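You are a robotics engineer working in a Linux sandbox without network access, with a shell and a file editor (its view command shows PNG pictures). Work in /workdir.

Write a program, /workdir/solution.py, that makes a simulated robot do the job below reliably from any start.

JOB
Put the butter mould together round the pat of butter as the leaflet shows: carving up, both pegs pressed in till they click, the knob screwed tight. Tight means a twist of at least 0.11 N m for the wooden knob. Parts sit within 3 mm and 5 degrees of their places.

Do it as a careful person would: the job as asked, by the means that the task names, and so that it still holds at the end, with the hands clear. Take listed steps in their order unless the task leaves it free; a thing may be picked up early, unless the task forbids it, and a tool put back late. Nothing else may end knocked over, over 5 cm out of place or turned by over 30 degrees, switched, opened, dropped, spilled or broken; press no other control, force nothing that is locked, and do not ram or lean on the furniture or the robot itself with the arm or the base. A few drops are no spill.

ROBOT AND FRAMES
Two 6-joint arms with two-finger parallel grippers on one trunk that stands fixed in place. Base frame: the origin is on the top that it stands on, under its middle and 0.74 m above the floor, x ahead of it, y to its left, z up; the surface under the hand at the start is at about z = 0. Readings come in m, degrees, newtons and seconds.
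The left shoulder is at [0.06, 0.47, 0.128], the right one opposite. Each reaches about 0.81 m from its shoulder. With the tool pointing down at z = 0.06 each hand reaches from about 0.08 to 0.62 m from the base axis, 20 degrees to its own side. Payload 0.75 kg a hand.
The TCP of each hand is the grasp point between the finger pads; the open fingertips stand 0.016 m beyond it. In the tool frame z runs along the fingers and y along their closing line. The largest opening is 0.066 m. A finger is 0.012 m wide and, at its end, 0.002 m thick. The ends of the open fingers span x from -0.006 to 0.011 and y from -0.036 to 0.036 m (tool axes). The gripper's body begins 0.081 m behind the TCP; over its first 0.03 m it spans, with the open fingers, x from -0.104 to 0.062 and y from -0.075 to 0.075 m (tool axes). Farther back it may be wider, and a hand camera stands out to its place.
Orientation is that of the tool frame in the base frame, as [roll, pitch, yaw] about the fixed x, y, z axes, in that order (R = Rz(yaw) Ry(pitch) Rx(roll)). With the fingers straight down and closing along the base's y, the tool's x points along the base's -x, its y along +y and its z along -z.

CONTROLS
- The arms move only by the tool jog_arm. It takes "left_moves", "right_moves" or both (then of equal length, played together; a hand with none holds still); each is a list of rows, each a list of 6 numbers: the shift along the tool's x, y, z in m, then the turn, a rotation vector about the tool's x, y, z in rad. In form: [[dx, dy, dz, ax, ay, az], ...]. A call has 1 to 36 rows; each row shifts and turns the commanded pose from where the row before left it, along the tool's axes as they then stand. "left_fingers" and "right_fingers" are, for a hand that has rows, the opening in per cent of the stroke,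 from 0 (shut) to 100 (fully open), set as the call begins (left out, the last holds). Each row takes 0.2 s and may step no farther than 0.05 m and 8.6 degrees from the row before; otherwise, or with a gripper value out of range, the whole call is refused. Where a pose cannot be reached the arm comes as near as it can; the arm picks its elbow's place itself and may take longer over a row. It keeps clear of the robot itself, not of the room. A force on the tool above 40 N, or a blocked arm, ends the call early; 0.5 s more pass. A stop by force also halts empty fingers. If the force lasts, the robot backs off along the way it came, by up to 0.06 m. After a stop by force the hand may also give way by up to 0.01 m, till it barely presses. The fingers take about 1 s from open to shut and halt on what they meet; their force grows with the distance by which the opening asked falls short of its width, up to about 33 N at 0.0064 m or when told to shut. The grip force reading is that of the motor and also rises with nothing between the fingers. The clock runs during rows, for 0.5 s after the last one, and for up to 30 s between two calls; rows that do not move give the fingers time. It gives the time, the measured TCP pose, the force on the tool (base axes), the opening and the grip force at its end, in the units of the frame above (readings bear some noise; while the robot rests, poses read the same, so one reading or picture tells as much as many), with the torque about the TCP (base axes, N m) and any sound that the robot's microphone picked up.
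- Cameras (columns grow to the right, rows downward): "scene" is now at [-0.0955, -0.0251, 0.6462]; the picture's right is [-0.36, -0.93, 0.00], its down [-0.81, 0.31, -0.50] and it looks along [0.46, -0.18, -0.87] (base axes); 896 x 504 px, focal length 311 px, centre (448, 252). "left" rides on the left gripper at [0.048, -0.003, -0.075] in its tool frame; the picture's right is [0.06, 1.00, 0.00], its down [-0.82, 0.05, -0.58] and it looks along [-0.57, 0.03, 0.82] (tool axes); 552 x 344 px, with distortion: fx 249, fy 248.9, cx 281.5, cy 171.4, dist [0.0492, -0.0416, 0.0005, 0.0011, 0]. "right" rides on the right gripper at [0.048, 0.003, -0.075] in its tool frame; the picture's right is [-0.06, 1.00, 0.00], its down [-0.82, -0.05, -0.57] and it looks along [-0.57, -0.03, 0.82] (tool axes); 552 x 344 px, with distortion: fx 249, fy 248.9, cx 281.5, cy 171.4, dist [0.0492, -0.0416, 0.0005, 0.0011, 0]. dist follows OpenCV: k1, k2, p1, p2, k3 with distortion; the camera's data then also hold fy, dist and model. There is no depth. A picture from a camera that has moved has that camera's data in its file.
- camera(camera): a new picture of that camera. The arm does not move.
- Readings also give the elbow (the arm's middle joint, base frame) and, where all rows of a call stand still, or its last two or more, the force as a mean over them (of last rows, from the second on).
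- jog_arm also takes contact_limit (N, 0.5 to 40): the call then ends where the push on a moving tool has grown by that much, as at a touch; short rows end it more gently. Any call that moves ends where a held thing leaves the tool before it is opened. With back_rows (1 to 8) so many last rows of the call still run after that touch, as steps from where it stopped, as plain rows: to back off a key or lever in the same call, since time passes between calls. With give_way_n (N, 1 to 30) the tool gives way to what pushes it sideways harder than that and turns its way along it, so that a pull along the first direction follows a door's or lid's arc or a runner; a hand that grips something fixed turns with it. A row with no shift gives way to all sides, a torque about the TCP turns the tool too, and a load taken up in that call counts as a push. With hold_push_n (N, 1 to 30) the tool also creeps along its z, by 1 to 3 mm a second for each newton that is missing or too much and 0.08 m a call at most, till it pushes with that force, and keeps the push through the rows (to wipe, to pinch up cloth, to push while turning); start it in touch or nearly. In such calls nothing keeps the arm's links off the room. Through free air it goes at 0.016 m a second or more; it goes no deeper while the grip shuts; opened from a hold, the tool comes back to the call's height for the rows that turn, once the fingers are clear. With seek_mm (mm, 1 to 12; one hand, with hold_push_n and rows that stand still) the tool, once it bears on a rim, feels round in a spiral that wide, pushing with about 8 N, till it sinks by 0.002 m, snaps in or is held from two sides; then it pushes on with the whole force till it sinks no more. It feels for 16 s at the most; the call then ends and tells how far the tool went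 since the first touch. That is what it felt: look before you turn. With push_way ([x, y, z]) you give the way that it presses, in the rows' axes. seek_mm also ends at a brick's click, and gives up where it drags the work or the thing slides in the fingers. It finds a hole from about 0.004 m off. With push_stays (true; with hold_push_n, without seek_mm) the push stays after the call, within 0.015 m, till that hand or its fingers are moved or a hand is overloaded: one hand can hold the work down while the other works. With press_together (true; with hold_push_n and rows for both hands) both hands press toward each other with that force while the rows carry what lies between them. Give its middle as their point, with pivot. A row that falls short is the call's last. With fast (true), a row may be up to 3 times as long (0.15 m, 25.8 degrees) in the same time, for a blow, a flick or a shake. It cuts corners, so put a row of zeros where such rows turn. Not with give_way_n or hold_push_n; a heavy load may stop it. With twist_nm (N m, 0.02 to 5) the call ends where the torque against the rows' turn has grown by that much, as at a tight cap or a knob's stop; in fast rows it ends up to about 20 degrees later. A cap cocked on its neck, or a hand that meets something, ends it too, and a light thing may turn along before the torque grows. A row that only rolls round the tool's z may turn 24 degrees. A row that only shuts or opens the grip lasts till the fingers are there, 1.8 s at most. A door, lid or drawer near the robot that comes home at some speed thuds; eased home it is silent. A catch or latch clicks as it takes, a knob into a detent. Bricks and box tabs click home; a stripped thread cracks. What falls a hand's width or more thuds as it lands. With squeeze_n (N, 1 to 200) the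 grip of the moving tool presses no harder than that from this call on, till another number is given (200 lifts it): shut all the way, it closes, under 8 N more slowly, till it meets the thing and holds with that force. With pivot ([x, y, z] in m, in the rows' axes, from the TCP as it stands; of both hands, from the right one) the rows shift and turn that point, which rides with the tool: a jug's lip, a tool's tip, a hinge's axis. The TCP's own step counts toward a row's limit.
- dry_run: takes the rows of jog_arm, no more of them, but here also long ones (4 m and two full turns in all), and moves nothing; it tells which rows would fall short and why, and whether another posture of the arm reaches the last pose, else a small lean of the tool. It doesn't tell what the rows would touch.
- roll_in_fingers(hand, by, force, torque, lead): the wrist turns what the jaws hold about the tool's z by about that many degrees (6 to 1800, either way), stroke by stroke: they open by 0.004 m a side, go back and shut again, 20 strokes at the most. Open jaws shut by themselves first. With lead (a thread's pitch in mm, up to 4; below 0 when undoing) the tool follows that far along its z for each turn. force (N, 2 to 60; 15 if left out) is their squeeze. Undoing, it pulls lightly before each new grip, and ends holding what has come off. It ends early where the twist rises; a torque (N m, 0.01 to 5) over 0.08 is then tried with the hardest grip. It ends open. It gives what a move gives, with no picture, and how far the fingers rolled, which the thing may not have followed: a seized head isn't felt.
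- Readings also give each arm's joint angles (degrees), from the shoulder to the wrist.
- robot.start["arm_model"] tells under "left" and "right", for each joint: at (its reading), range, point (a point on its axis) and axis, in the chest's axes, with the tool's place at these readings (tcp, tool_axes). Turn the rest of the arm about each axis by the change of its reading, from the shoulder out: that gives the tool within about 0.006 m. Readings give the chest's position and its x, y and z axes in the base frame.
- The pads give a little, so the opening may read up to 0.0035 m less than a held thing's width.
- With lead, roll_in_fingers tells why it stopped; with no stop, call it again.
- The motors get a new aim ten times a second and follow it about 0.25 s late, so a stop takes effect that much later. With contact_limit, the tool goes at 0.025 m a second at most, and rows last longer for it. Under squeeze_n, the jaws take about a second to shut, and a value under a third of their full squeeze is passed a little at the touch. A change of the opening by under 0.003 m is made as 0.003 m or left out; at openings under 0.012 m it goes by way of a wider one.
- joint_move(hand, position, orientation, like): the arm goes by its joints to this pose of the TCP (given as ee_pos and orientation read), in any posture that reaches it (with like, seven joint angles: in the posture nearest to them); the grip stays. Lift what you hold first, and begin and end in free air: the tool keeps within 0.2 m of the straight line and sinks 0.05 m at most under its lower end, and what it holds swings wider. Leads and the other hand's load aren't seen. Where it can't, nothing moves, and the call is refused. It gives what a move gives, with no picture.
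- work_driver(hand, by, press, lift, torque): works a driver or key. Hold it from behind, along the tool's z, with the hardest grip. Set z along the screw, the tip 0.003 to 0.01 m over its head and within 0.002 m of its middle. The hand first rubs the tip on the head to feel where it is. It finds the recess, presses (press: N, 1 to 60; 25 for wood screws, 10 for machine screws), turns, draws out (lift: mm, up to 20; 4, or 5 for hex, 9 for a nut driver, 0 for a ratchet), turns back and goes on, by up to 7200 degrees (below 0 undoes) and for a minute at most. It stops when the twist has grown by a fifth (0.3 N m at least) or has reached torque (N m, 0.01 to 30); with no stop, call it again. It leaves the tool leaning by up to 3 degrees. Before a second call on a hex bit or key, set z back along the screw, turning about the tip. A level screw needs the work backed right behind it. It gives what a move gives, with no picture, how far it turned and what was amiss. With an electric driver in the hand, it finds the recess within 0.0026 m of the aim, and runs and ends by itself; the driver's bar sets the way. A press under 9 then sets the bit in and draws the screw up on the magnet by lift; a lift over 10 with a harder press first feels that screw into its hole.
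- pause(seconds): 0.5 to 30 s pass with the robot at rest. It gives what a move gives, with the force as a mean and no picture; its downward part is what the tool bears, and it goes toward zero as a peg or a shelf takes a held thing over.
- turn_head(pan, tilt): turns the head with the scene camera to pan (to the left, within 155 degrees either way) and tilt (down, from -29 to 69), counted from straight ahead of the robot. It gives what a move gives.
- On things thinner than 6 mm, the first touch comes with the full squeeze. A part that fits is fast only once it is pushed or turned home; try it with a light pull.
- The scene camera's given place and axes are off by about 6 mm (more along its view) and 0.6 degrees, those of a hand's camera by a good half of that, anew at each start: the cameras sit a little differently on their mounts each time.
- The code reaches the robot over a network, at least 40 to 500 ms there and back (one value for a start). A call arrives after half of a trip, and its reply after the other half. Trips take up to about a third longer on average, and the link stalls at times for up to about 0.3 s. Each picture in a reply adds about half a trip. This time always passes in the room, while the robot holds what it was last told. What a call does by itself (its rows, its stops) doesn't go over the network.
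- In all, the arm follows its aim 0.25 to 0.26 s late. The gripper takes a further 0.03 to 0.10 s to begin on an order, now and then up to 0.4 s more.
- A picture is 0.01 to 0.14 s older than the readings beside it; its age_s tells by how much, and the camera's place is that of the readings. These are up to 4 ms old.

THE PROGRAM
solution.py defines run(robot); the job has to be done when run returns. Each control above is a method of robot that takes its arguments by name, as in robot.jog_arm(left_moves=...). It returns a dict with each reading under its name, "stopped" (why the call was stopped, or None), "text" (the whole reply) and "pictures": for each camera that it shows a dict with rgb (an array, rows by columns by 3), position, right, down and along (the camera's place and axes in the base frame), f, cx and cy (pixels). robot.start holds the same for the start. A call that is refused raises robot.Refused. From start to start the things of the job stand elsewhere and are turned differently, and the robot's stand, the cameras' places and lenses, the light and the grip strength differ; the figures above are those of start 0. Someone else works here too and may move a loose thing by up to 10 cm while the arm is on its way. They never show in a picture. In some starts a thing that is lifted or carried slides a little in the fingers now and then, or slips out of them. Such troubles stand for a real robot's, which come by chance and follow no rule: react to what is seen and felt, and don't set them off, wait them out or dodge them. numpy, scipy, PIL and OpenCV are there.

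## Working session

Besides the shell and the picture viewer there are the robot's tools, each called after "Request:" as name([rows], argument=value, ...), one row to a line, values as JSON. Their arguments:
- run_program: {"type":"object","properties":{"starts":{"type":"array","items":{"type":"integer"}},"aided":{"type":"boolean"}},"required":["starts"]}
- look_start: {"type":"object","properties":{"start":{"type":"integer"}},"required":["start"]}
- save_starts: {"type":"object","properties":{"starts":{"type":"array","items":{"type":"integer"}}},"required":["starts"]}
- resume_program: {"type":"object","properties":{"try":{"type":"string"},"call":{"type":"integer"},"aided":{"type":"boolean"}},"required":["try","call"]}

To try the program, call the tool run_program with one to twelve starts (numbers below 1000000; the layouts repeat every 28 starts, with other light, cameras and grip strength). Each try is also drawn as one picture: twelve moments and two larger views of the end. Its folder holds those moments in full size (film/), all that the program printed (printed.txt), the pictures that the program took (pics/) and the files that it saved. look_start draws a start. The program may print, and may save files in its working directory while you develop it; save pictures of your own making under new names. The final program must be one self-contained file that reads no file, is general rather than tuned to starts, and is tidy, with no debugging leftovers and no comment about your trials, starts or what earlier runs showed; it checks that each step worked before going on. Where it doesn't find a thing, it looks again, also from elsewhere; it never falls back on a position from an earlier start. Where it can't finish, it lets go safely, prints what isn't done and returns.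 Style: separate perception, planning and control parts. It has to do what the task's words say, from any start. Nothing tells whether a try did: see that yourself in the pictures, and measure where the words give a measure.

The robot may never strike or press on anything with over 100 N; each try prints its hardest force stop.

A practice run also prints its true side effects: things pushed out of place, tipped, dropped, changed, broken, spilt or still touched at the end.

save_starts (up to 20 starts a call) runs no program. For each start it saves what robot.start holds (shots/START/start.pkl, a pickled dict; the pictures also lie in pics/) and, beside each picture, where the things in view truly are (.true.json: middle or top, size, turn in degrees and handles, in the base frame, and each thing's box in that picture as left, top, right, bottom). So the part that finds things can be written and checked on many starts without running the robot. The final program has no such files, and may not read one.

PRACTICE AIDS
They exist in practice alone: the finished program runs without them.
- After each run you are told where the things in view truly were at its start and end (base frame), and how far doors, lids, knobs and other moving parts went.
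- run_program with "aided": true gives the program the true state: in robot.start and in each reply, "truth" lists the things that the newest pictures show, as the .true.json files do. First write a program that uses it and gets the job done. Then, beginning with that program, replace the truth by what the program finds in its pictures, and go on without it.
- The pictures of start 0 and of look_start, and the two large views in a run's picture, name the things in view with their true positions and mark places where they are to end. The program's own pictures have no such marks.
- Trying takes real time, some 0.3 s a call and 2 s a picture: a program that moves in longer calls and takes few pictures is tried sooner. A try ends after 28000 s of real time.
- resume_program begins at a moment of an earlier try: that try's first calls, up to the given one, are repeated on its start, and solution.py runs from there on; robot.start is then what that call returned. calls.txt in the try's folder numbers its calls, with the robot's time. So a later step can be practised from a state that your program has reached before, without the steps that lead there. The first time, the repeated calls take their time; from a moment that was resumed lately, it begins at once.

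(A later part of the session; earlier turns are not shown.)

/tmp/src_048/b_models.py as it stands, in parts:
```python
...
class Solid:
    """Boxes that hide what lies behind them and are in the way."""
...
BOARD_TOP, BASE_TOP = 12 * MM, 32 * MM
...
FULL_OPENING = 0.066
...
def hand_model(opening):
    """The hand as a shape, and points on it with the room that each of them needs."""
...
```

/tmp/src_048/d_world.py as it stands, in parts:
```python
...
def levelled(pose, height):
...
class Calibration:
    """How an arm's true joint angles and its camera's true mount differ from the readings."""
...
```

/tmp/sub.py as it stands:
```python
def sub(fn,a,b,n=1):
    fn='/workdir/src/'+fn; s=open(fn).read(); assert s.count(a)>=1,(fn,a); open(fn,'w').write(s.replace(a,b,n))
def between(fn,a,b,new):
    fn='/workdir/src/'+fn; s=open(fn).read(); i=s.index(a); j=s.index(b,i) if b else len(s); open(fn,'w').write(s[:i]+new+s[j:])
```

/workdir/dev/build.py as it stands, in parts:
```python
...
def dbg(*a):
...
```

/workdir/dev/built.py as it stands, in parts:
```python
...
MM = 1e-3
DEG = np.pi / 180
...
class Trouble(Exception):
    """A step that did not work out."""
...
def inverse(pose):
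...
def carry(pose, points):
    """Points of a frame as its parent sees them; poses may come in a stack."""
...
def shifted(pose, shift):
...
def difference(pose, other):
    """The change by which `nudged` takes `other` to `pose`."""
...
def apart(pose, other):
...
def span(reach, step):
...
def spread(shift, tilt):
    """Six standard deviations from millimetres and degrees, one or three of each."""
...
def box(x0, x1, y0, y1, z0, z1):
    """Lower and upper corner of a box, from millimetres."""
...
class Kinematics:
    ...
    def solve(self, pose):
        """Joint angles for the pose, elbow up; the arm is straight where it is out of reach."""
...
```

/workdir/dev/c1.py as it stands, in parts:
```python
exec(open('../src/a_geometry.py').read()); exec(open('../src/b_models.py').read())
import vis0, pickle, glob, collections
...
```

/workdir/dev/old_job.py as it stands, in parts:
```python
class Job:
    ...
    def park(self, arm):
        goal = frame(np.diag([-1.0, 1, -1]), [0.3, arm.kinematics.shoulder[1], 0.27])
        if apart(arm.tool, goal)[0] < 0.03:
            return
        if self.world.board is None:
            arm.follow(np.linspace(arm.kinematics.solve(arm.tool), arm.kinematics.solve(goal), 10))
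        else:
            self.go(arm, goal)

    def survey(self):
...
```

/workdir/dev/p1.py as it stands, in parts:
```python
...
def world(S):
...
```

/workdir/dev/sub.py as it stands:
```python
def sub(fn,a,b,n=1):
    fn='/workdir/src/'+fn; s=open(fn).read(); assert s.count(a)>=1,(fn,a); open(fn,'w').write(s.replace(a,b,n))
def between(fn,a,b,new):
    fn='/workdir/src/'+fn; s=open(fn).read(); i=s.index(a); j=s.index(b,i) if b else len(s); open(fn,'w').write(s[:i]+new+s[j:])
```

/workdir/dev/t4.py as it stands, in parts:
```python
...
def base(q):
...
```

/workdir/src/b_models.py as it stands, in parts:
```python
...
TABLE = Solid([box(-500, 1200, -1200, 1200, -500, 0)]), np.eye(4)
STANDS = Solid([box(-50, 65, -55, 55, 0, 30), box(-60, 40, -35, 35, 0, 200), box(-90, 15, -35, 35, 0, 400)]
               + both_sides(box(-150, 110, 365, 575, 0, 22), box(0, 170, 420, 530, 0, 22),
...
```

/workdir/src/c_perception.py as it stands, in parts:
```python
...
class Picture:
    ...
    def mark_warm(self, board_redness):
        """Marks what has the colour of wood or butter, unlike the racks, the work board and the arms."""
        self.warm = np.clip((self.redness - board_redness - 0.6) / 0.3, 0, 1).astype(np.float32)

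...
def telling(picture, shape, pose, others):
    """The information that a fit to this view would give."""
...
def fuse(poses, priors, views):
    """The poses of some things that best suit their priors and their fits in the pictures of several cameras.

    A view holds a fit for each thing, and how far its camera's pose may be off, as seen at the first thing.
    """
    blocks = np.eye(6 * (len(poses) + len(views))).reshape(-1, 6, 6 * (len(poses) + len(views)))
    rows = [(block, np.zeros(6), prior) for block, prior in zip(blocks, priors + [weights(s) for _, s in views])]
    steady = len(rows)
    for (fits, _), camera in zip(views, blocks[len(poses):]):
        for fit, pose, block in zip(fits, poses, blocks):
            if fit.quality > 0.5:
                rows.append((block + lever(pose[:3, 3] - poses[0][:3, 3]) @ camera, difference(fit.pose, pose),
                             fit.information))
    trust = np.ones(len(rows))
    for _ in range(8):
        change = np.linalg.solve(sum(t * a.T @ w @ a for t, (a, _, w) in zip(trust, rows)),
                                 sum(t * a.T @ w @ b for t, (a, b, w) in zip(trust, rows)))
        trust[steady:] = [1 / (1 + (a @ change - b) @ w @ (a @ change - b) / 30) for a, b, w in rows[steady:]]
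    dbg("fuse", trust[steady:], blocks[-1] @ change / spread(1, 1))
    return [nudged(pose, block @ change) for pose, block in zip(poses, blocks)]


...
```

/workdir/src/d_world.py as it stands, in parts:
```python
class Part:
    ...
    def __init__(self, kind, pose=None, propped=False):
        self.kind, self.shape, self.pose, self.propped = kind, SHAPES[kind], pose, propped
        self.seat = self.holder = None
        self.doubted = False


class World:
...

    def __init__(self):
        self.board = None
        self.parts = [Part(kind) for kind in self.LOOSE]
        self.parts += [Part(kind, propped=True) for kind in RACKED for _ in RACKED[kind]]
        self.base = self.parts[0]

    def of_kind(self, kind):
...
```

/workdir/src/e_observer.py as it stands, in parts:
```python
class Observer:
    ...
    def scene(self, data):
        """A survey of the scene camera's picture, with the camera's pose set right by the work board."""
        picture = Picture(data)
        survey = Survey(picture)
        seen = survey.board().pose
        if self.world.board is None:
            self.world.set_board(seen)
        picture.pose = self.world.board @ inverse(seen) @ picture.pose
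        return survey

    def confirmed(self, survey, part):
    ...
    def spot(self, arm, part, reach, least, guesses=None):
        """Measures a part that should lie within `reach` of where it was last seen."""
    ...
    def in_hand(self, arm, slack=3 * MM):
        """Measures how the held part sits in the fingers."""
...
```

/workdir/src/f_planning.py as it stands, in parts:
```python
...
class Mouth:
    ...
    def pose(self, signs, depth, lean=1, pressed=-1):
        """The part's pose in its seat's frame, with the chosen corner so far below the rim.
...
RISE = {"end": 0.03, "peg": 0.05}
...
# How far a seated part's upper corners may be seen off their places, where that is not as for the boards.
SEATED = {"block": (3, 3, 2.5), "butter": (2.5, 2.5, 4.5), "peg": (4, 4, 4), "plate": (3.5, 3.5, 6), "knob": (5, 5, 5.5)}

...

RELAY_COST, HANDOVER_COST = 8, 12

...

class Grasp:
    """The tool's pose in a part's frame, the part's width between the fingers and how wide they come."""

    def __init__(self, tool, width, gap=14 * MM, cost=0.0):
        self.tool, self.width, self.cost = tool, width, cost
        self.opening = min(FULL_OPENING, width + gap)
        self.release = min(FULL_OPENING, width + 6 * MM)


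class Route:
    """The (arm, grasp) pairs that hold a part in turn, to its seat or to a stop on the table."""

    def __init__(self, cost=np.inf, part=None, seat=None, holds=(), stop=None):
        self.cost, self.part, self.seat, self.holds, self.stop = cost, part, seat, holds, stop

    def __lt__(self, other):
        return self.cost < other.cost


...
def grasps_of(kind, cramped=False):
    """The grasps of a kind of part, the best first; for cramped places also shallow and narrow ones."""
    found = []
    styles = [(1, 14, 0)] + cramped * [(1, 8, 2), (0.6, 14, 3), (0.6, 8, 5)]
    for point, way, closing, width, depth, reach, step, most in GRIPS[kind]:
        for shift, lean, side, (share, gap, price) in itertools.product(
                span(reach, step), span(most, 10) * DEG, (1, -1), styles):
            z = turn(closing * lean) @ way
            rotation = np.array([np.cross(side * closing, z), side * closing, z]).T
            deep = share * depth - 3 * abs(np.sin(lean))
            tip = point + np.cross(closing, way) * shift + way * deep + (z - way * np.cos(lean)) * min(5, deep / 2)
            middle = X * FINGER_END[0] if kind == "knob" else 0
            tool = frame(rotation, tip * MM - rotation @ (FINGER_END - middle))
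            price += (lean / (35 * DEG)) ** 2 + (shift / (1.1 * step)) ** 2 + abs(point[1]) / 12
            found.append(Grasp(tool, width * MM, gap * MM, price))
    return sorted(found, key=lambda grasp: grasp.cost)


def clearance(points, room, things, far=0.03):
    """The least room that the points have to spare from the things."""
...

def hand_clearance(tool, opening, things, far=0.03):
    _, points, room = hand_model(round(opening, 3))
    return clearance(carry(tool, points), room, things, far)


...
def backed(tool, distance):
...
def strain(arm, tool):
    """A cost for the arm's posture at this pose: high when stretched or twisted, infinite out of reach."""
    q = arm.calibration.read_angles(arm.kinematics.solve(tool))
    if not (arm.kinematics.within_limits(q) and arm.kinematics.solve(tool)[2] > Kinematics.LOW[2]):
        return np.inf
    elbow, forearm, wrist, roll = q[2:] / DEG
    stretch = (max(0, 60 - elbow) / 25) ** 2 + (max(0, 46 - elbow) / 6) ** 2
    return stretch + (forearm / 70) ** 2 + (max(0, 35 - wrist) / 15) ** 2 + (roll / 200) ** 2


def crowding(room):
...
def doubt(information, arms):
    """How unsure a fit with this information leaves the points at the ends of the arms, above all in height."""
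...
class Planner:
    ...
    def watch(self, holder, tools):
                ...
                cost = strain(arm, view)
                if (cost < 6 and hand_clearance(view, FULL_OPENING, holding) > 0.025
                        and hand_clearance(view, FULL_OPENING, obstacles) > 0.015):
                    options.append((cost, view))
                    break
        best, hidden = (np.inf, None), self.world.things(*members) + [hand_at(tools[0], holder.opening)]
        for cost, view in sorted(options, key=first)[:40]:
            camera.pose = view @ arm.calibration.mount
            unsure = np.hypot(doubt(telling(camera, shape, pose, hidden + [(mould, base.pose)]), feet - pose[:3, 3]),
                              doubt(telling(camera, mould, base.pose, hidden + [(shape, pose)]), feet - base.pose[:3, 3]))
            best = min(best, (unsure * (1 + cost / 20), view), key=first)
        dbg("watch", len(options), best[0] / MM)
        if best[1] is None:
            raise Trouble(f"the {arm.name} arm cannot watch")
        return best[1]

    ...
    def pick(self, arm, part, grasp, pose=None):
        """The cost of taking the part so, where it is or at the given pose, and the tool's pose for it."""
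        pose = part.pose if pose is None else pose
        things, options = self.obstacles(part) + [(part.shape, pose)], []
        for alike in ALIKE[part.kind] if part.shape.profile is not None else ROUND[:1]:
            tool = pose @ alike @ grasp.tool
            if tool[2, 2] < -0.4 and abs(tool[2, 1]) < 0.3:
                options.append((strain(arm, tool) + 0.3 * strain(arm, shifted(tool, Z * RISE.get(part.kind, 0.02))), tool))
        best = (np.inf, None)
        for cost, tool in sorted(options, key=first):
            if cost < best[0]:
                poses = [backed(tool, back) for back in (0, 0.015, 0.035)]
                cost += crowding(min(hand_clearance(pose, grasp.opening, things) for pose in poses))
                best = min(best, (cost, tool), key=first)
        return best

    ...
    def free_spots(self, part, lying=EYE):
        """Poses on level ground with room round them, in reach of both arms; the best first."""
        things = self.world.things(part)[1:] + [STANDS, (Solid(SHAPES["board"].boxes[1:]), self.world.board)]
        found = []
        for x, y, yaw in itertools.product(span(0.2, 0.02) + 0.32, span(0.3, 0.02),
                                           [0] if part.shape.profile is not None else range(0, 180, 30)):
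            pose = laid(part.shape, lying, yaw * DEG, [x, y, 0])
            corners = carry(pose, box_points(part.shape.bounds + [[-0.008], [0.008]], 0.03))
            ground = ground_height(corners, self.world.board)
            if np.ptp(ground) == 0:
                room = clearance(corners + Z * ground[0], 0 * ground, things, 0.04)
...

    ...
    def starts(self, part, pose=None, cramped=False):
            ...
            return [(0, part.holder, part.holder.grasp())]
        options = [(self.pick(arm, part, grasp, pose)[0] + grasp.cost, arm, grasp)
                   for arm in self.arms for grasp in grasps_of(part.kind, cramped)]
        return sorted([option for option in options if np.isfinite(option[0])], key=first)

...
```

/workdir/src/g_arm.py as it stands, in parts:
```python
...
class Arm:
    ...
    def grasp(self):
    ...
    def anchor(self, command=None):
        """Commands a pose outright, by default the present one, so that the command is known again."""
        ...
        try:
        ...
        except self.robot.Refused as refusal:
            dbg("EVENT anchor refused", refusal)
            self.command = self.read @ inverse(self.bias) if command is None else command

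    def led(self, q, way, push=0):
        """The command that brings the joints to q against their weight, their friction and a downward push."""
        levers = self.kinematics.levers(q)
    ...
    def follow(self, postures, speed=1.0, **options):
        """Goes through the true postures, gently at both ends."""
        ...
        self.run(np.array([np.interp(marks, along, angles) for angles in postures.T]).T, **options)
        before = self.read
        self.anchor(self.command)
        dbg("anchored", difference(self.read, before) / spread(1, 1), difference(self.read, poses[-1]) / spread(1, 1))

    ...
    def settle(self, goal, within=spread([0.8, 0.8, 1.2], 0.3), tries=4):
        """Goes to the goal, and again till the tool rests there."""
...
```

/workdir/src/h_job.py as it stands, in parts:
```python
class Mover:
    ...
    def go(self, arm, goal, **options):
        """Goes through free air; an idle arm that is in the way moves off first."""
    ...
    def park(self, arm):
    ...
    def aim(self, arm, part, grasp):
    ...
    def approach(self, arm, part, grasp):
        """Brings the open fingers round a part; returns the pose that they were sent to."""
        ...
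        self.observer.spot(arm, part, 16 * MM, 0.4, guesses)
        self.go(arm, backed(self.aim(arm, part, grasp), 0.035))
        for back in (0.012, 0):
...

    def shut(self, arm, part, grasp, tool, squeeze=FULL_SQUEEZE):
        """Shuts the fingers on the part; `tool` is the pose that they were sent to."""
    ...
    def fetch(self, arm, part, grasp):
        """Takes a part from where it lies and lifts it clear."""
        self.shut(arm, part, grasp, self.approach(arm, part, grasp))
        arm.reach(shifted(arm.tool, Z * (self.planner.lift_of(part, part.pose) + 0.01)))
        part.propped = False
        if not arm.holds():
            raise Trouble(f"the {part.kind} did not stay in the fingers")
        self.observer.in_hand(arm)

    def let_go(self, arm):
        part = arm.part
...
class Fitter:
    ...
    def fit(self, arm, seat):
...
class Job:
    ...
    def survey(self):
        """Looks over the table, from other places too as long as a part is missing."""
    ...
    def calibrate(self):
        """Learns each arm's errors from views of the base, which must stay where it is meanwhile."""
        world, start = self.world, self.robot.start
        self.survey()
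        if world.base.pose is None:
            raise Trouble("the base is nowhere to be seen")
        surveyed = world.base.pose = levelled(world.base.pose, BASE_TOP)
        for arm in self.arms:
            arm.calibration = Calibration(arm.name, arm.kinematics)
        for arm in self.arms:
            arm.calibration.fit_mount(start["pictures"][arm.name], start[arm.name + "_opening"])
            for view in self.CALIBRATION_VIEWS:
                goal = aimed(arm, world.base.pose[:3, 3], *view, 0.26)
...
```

```bash
cd /workdir && python - <<'E'
exec(open('/workdir/dev/sub.py').read())
sub('b_models.py','''STANDS = Solid([box(-50, 65, -55, 55, 0, 30), box(-60, 40, -35, 35, 0, 200), box(-90, 15, -35, 35, 0, 400)]''',
'''STANDS = Solid([box(-52, 52, -25, 25, 0, 50), box(-46, 46, -42, 42, 0, 50), box(-29, 29, -51, 51, 0, 50),
                box(-60, 39, -36, 36, 0, 150), box(-90, 22, -25, 25, 0, 400)]''')
sub('c_perception.py','''        """Marks what has the colour of wood or butter, unlike the racks, the work board and the arms."""
        self.warm = np.clip((self.redness - board_redness - 0.6) / 0.3, 0, 1).astype(np.float32)''',
'''        """Marks what has the colour of wood or butter, unlike racks, work board and arms; glare may be either."""
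        self.warm = np.clip((self.redness - board_redness - 0.6) / 0.3, 0.5 * (self.rgb.min(2) > 225), 1)
        self.warm = self.warm.astype(np.float32)''')
sub('f_planning.py','''SEATED = {"block": (3, 3, 2.5), "butter": (2.5, 2.5, 4.5), "peg": (4, 4, 4), "plate": (3.5, 3.5, 6), "knob": (5, 5, 5.5)}''',
'''SEATED = {"block": (3, 3, 2.5), "butter": (2.5, 2.5, 4.5), "peg": (4, 4, 4), "plate": (5, 5, 10), "knob": (5, 5, 5.5)}''')
between('f_planning.py','class Grasp:','class Route:','''class Grasp:
    """The tool's pose in a part's frame, the part's width between the fingers and how wide they come.

    `caution` is the share of its usual room that the hand must have.
    """

    def __init__(self, tool, width, gap=14 * MM, cost=0.0, caution=1.0):
        self.tool, self.width, self.cost, self.caution = tool, width, cost, caution
        self.opening = min(FULL_OPENING, width + gap)
        self.release = min(FULL_OPENING, width + 6 * MM)


''')
sub('f_planning.py','''    styles = [(1, 14, 0)] + cramped * [(1, 8, 2), (0.6, 14, 3), (0.6, 8, 5)]''','''    styles = [(1, 14, 1, 0)] + cramped * [(1, 8, 1, 2), (0.6, 14, 1, 3), (0.6, 8, 1, 5), (0.8, 8, 0.35, 9)]''')
sub('f_planning.py','(share, gap, price) in','(share, gap, caution, price) in')
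sub('f_planning.py','Grasp(tool, width * MM, gap * MM, price))','Grasp(tool, width * MM, gap * MM, price, caution))')
sub('f_planning.py','''def hand_clearance(tool, opening, things, far=0.03):
    _, points, room = hand_model(round(opening, 3))
    return clearance(carry(tool, points), room, things, far)''','''def hand_clearance(tool, opening, things, far=0.03, caution=1.0):
    _, points, room = hand_model(round(opening, 3))
    return clearance(carry(tool, points), caution * room, things, far)''')
sub('f_planning.py','''    elbow, forearm, wrist, roll = q[2:] / DEG
    stretch = (max(0, 60 - elbow) / 25) ** 2 + (max(0, 46 - elbow) / 6) ** 2
    return stretch + (forearm / 70) ** 2 + (max(0, 35 - wrist) / 15) ** 2 + (roll / 200) ** 2''',
'''    shoulder, elbow, forearm, wrist, roll = q[1:] / DEG
    beyond = [(shoulder - 60) / 4, (60 - elbow) / 25, (46 - elbow) / 6, (35 - wrist) / 15, (wrist - 112) / 4]
    return (np.maximum(beyond, 0) ** 2).sum() + (forearm / 70) ** 2 + (roll / 200) ** 2''')
sub('f_planning.py','''                options.append((strain(arm, tool) + 0.3 * strain(arm, shifted(tool, Z * RISE.get(part.kind, 0.02))), tool))''',
'''                lifted = strain(arm, shifted(tool, Z * RISE.get(part.kind, 0.02)))
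                options.append((max(strain(arm, tool), strain(arm, backed(tool, 0.035))) + 0.3 * lifted, tool))''')
sub('f_planning.py','''                poses = [backed(tool, back) for back in (0, 0.015, 0.035)]
                cost += crowding(min(hand_clearance(pose, grasp.opening, things) for pose in poses))''',
'''                cost += crowding(min(hand_clearance(backed(tool, back), grasp.opening, things, caution=grasp.caution)
                                     for back in (0, 0.015, 0.035)))''')
sub('f_planning.py','''        options = [(self.pick(arm, part, grasp, pose)[0] + grasp.cost, arm, grasp)
                   for arm in self.arms for grasp in grasps_of(part.kind, cramped)]
        return sorted([option for option in options if np.isfinite(option[0])], key=first)''',
'''        options = [(self.pick(arm, part, grasp, pose)[0] + grasp.cost + FAILURE_COST * part.failures(arm, grasp), arm, grasp)
                   for arm in self.arms for grasp in grasps_of(part.kind, cramped)]
        return sorted([option for option in options if np.isfinite(option[0])], key=first)[:200]''')
sub('f_planning.py','RELAY_COST, HANDOVER_COST = 8, 12','RELAY_COST, HANDOVER_COST, FAILURE_COST = 8, 12, 2')
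sub('f_planning.py','''            unsure = np.hypot(doubt(telling(camera, shape, pose, hidden + [(mould, base.pose)]), feet - pose[:3, 3]),
                              doubt(telling(camera, mould, base.pose, hidden + [(shape, pose)]), feet - base.pose[:3, 3]))
            best = min(best, (unsure * (1 + cost / 20), view), key=first)''',
'''            unsure = [doubt(telling(camera, *thing, hidden + [other]), feet - thing[1][:3, 3])
                      for thing, other in itertools.permutations([(shape, pose), (mould, base.pose)])]
            best = min(best, (np.hypot(*unsure) * (1 + cost / 20), view), key=first)''')
sub('d_world.py','''        self.doubted = False

''','''        self.doubted, self.failed = False, []

    def failures(self, arm, grasp):
        """How often this arm has failed to get the part with a like grasp."""
        return sum(one is arm and apart(other.tool, grasp.tool)[1] < 25 * DEG for one, other in self.failed)

''')
sub('d_world.py','''    def __init__(self):
        self.board = None
''','''    def __init__(self):
        self.forget()

    def forget(self):
        self.board = None
''')
between('h_job.py','        self.go(arm, backed(self.aim(arm, part, grasp), 0.035))','    def shut(','''        hold = inverse(part.pose) @ self.aim(arm, part, grasp)
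        self.go(arm, backed(part.pose @ hold, 0.035))
        for back in (0.012, 0):
            self.observer.spot(arm, part, 6 * MM, 0.5)
            arm.settle(backed(part.pose @ hold, back), spread([1, 1, 2] if back else [0.8, 0.8, 1.2], 0.5), 3)
        return part.pose @ hold

''')
sub('h_job.py','''        self.shut(arm, part, grasp, self.approach(arm, part, grasp))
''','''        part.failed.append((arm, grasp))
        self.shut(arm, part, grasp, self.approach(arm, part, grasp))
''')
sub('h_job.py','''            raise Trouble(f"the {part.kind} did not stay in the fingers")
        self.observer.in_hand(arm)
''','''            raise Trouble(f"the {part.kind} did not stay in the fingers")
        part.failed.clear()
        self.observer.in_hand(arm)
''')
sub('h_job.py','''        world, start = self.world, self.robot.start
        self.survey()
        if world.base.pose is None:
            raise Trouble("the base is nowhere to be seen")
        surveyed = world.base.pose = levelled(world.base.pose, BASE_TOP)
        for arm in self.arms:
            arm.calibration = Calibration(arm.name, arm.kinematics)
''','''        world, start = self.world, self.robot.start
        for arm in self.arms:
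            self.mover.park(arm)
            arm.calibration = Calibration(arm.name, arm.kinematics)
        world.forget()
        self.survey()
        if world.base.pose is None:
            raise Trouble("the base is nowhere to be seen")
        surveyed = world.base.pose = levelled(world.base.pose, BASE_TOP)
''')
sub('e_observer.py','''        if fit.quality > 0.5:
            calibration.board_redness''','''        if fit.quality > 0.7 and len(calibration.views) > 1 and apart(fit.pose, world.base.pose)[0] > 0.02:
            raise Trouble("the base is not where it was")
        if fit.quality > 0.5:
            calibration.board_redness''')
sub('g_arm.py','''            dbg("EVENT anchor refused", refusal)
            self.command = self.read @ inverse(self.bias) if command is None else command
''','''            dbg("EVENT anchor refused", refusal)
            if command is not None:
                return self.anchor()
            self.command = self.read @ inverse(self.bias)
''')
sub('g_arm.py','''        before = self.read
''','')
sub('g_arm.py','''difference(self.read, before) / spread(1, 1), ''','')
sub('h_job.py','''        if self.world.board is None:
            arm.anchor()
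            arm.follow(np.linspace(arm.kinematics.solve(arm.tool), arm.kinematics.solve(goal), 10))
        elif apart(arm.tool, goal)[0] > 0.03:
            self.go(arm, goal)''','''        if apart(arm.tool, goal)[0] < 0.03:
            return
        if self.world.board is None:
            arm.anchor()
            arm.follow(np.linspace(arm.kinematics.solve(arm.tool), arm.kinematics.solve(goal), 10))
        else:
            self.go(arm, goal)''')
E
python dev/build.py && python dev/lint.py; (python dev/p1.py 21 24 12 10 13 17 26 9 23 5 27 > /tmp/p1a.txt &  python dev/p1.py 0 1 2 3 4 6 7 8 11 14 15 16 18 19 20 22 25 > /tmp/p1b.txt; wait); cat /tmp/p1a.txt /tmp/p1b.txt
```

```text
undefined set()
unused set()
long [1557, 1591] 2238
21: bl 14R20| bu 0L0| si 1R0 1R10| en 1R0 1R10| yo 2R0 4R10| pe 1R10 1L20| pl 3L0| kn 0L0| 7s
24: bl 2L10| bu 19R40| si 1R20 22R50L10| en 1R10 3L30| yo 2L0 22R80L0| pe 0L10 1L20| pl 3L0| kn 0L0| 10s
12: bl 4L20| bu 0L0| si 1R10 20R50L20| en 1R0 2L20| yo 2R0 10R0@0.14,0.00 2L0| pe 0L0 0L10| pl 3L0| kn 0L0| 11s
10: bl 2L10| bu 1L10| si 1R0 10R50| en 1R0 1R0| yo 2R0 2R0| pe 1R20 1R30| pl 6L0| kn 9L0@0.12,0.00 0R0| 11s
13: bl 2L0| bu 0L0| si 1R0 6R50| en 1R0 1R10| yo 2R0 3R10| pe 1R20 1L20| pl 3L0| kn 0L0| 6s
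17: bl 2L0| bu 1L0| si 2R20 11R50| en 1R10 4R40| yo 2R10 10R0@0.14,0.00 2L0| pe 1L20 1L30| pl 4L0| kn 0L0| 10s
26: bl 2L0| bu 0L0| si 1R0 20R50L20| en 1R0 1R0| yo 2R0 3R10| pe 0L10 1R20| pl 3L0| kn 0L0| 7s
9: bl 3L20| bu 2L30| si 1R0 2R20| en 1R0 1R0| yo 2R0 2R0| pe 1R10 1R20| pl 12L10@0.14,0.02 3R0| kn 9L0@0.12,0.00 0R0| 15s
23: bl 6L30| bu 3R40| si 1R0 1R0| en 1R0 1R0| yo 2R0 2R0| pe 1R10 1R20| pl 12L10@0.14,0.02 3R0| kn 9L0@0.12,0.00 0R0| 15s
5: bl 2L0| bu 1L0| si 1R0 2R20| en 1R0 2R20| yo 2R0 10R20| pe 1R20 1L20| pl 4L0| kn 1L0| 7s
27: bl 2R0| bu 0L10| si 1R0 2R20| en 1R0 2R20| yo 2R0 10R20| pe 1R20 1L20| pl 4L0| kn 1L0| 7s
0: bl 2L10| bu 1L20| si 1R0 1R0| en 1R0 1R0| yo 2R0 2R0| pe 1R10 1R20| pl 8L10| kn 9L0@0.12,0.00 0R0| 11s
1: bl 2L0| bu 0L0| si 1R0 1R10| en 1R0 1R10| yo 2R0 4R10| pe 1R10 1L20| pl 3L0| kn 0L0| 7s
2: bl 2L0| bu 5L30| si 1R0 2R20| en 1R0 3R30| yo 2L0 2R0| pe 0L10 1L20| pl 3L0| kn 0L0| 8s
3: bl 2L0| bu 0L0| si 1R0 2R20| en 1R0 3R30| yo 2R0 10R0@0.14,0.00 2L0| pe 1L20 1L30| pl 10L0| kn 0L0| 10s
4: bl 2L10| bu 1L20| si 1R0 1R0| en 1R0 1R0| yo 2R0 2R0| pe 1R10 1R20| pl 8L10| kn 9L0@0.12,0.00 0R0| 10s
6: bl 2L0| bu 0L0| si 1R0 1R10| en 1R0 1R10| yo 2R0 4R10| pe 1R10 1L20| pl 3L0| kn 0L0| 7s
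7: bl 1L0| bu 0L0| si 1R10 6R20| en 1R0 6R40| yo 2R0 10R0@0.14,0.00 2L0| pe 1L20 1L30| pl 3L0| kn 0L0| 10s
8: bl 2L10| bu 1L20| si 1R0 1R0| en 1R0 1R0| yo 2R0 3R0| pe 1R10 1R20| pl 8L10| kn 9L0@0.12,0.00 0R0| 10s
11: bl 2L10| bu 1L10| si 1R0 1R0| en 1R0 1R0| yo 2R0 21R90L10| pe 0R0 1R10| pl 7L10| kn 9L0@0.12,0.00 0R0| 15s
14: bl 2L10| bu 0L10| si 1R0 1R0| en 1R0 1R0| yo 2R0 2R10| pe 0R10 1R10| pl 6L0| kn 9L0@0.12,0.00 0R0| 13s
15: bl 2L10| bu 1L10| si 1R0 1R10| en 1R0 1R0| yo 3R10 21R90L10| pe 1R10 1R20| pl 7L0| kn 9L0@0.12,0.00 0R0| 14s
16: bl 2L10| bu 0L10| si 1R0 1R10| en 1R0 1R0| yo 2R0 3R10| pe 1R10 1R20| pl 7L0| kn 9L0@0.12,0.00 0R0| 12s
18: bl 2L0| bu 0L0| si 1R0 1R10| en 1R0 1R10| yo 2R0 21R90L10| pe 1R10 1L20| pl 4L0| kn 0L0| 10s
19: bl 2R0| bu 0L10| si 1R0 1R0| en 1R0 1R0| yo 2R0 2R0| pe 0R10 1R10| pl 6L0| kn 9L0@0.12,0.00 0R0| 13s
20: bl 2L10| bu 0L10| si 1R0 3R30| en 1R0 1R0| yo 2R10 21R90L10| pe 0R10 1R20| pl 6L0| kn 9L0@0.12,0.04 0R0| 14s
22: bl 2L10| bu 0L10| si 1R0 1R10| en 1R0 1R10| yo 2R0 22R80L0| pe 1R10 1R20| pl 6L0| kn 9L0@0.12,0.00 0R0| 13s
25: bl 2L10| bu 0L0| si 1R0 1R10| en 1R0 1R10| yo 2R0 4R10| pe 1R10 1L20| pl 3L0| kn 0L0| 7s
```

```bash
cd /workdir && python - <<'E'
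exec(open('/workdir/dev/sub.py').read())
sub('f_planning.py','span(0.2, 0.02) + 0.32','span(0.18, 0.02) + 0.32')
sub('f_planning.py','''        options = [(self.pick(arm, part, grasp, pose)[0] + grasp.cost + FAILURE_COST * part.failures(arm, grasp), arm, grasp)
                   for arm in self.arms for grasp in grasps_of(part.kind, cramped)]''','''        options = [(self.pick(arm, part, grasp, pose)[0] + grasp.cost + FAILURE_COST * part.failures(arm, grasp),
                    arm, grasp) for arm in self.arms for grasp in grasps_of(part.kind, cramped)]''')
E
python dev/build.py && python dev/lint.py
```

```text
undefined set()
unused set()
long [1591] 2238
```

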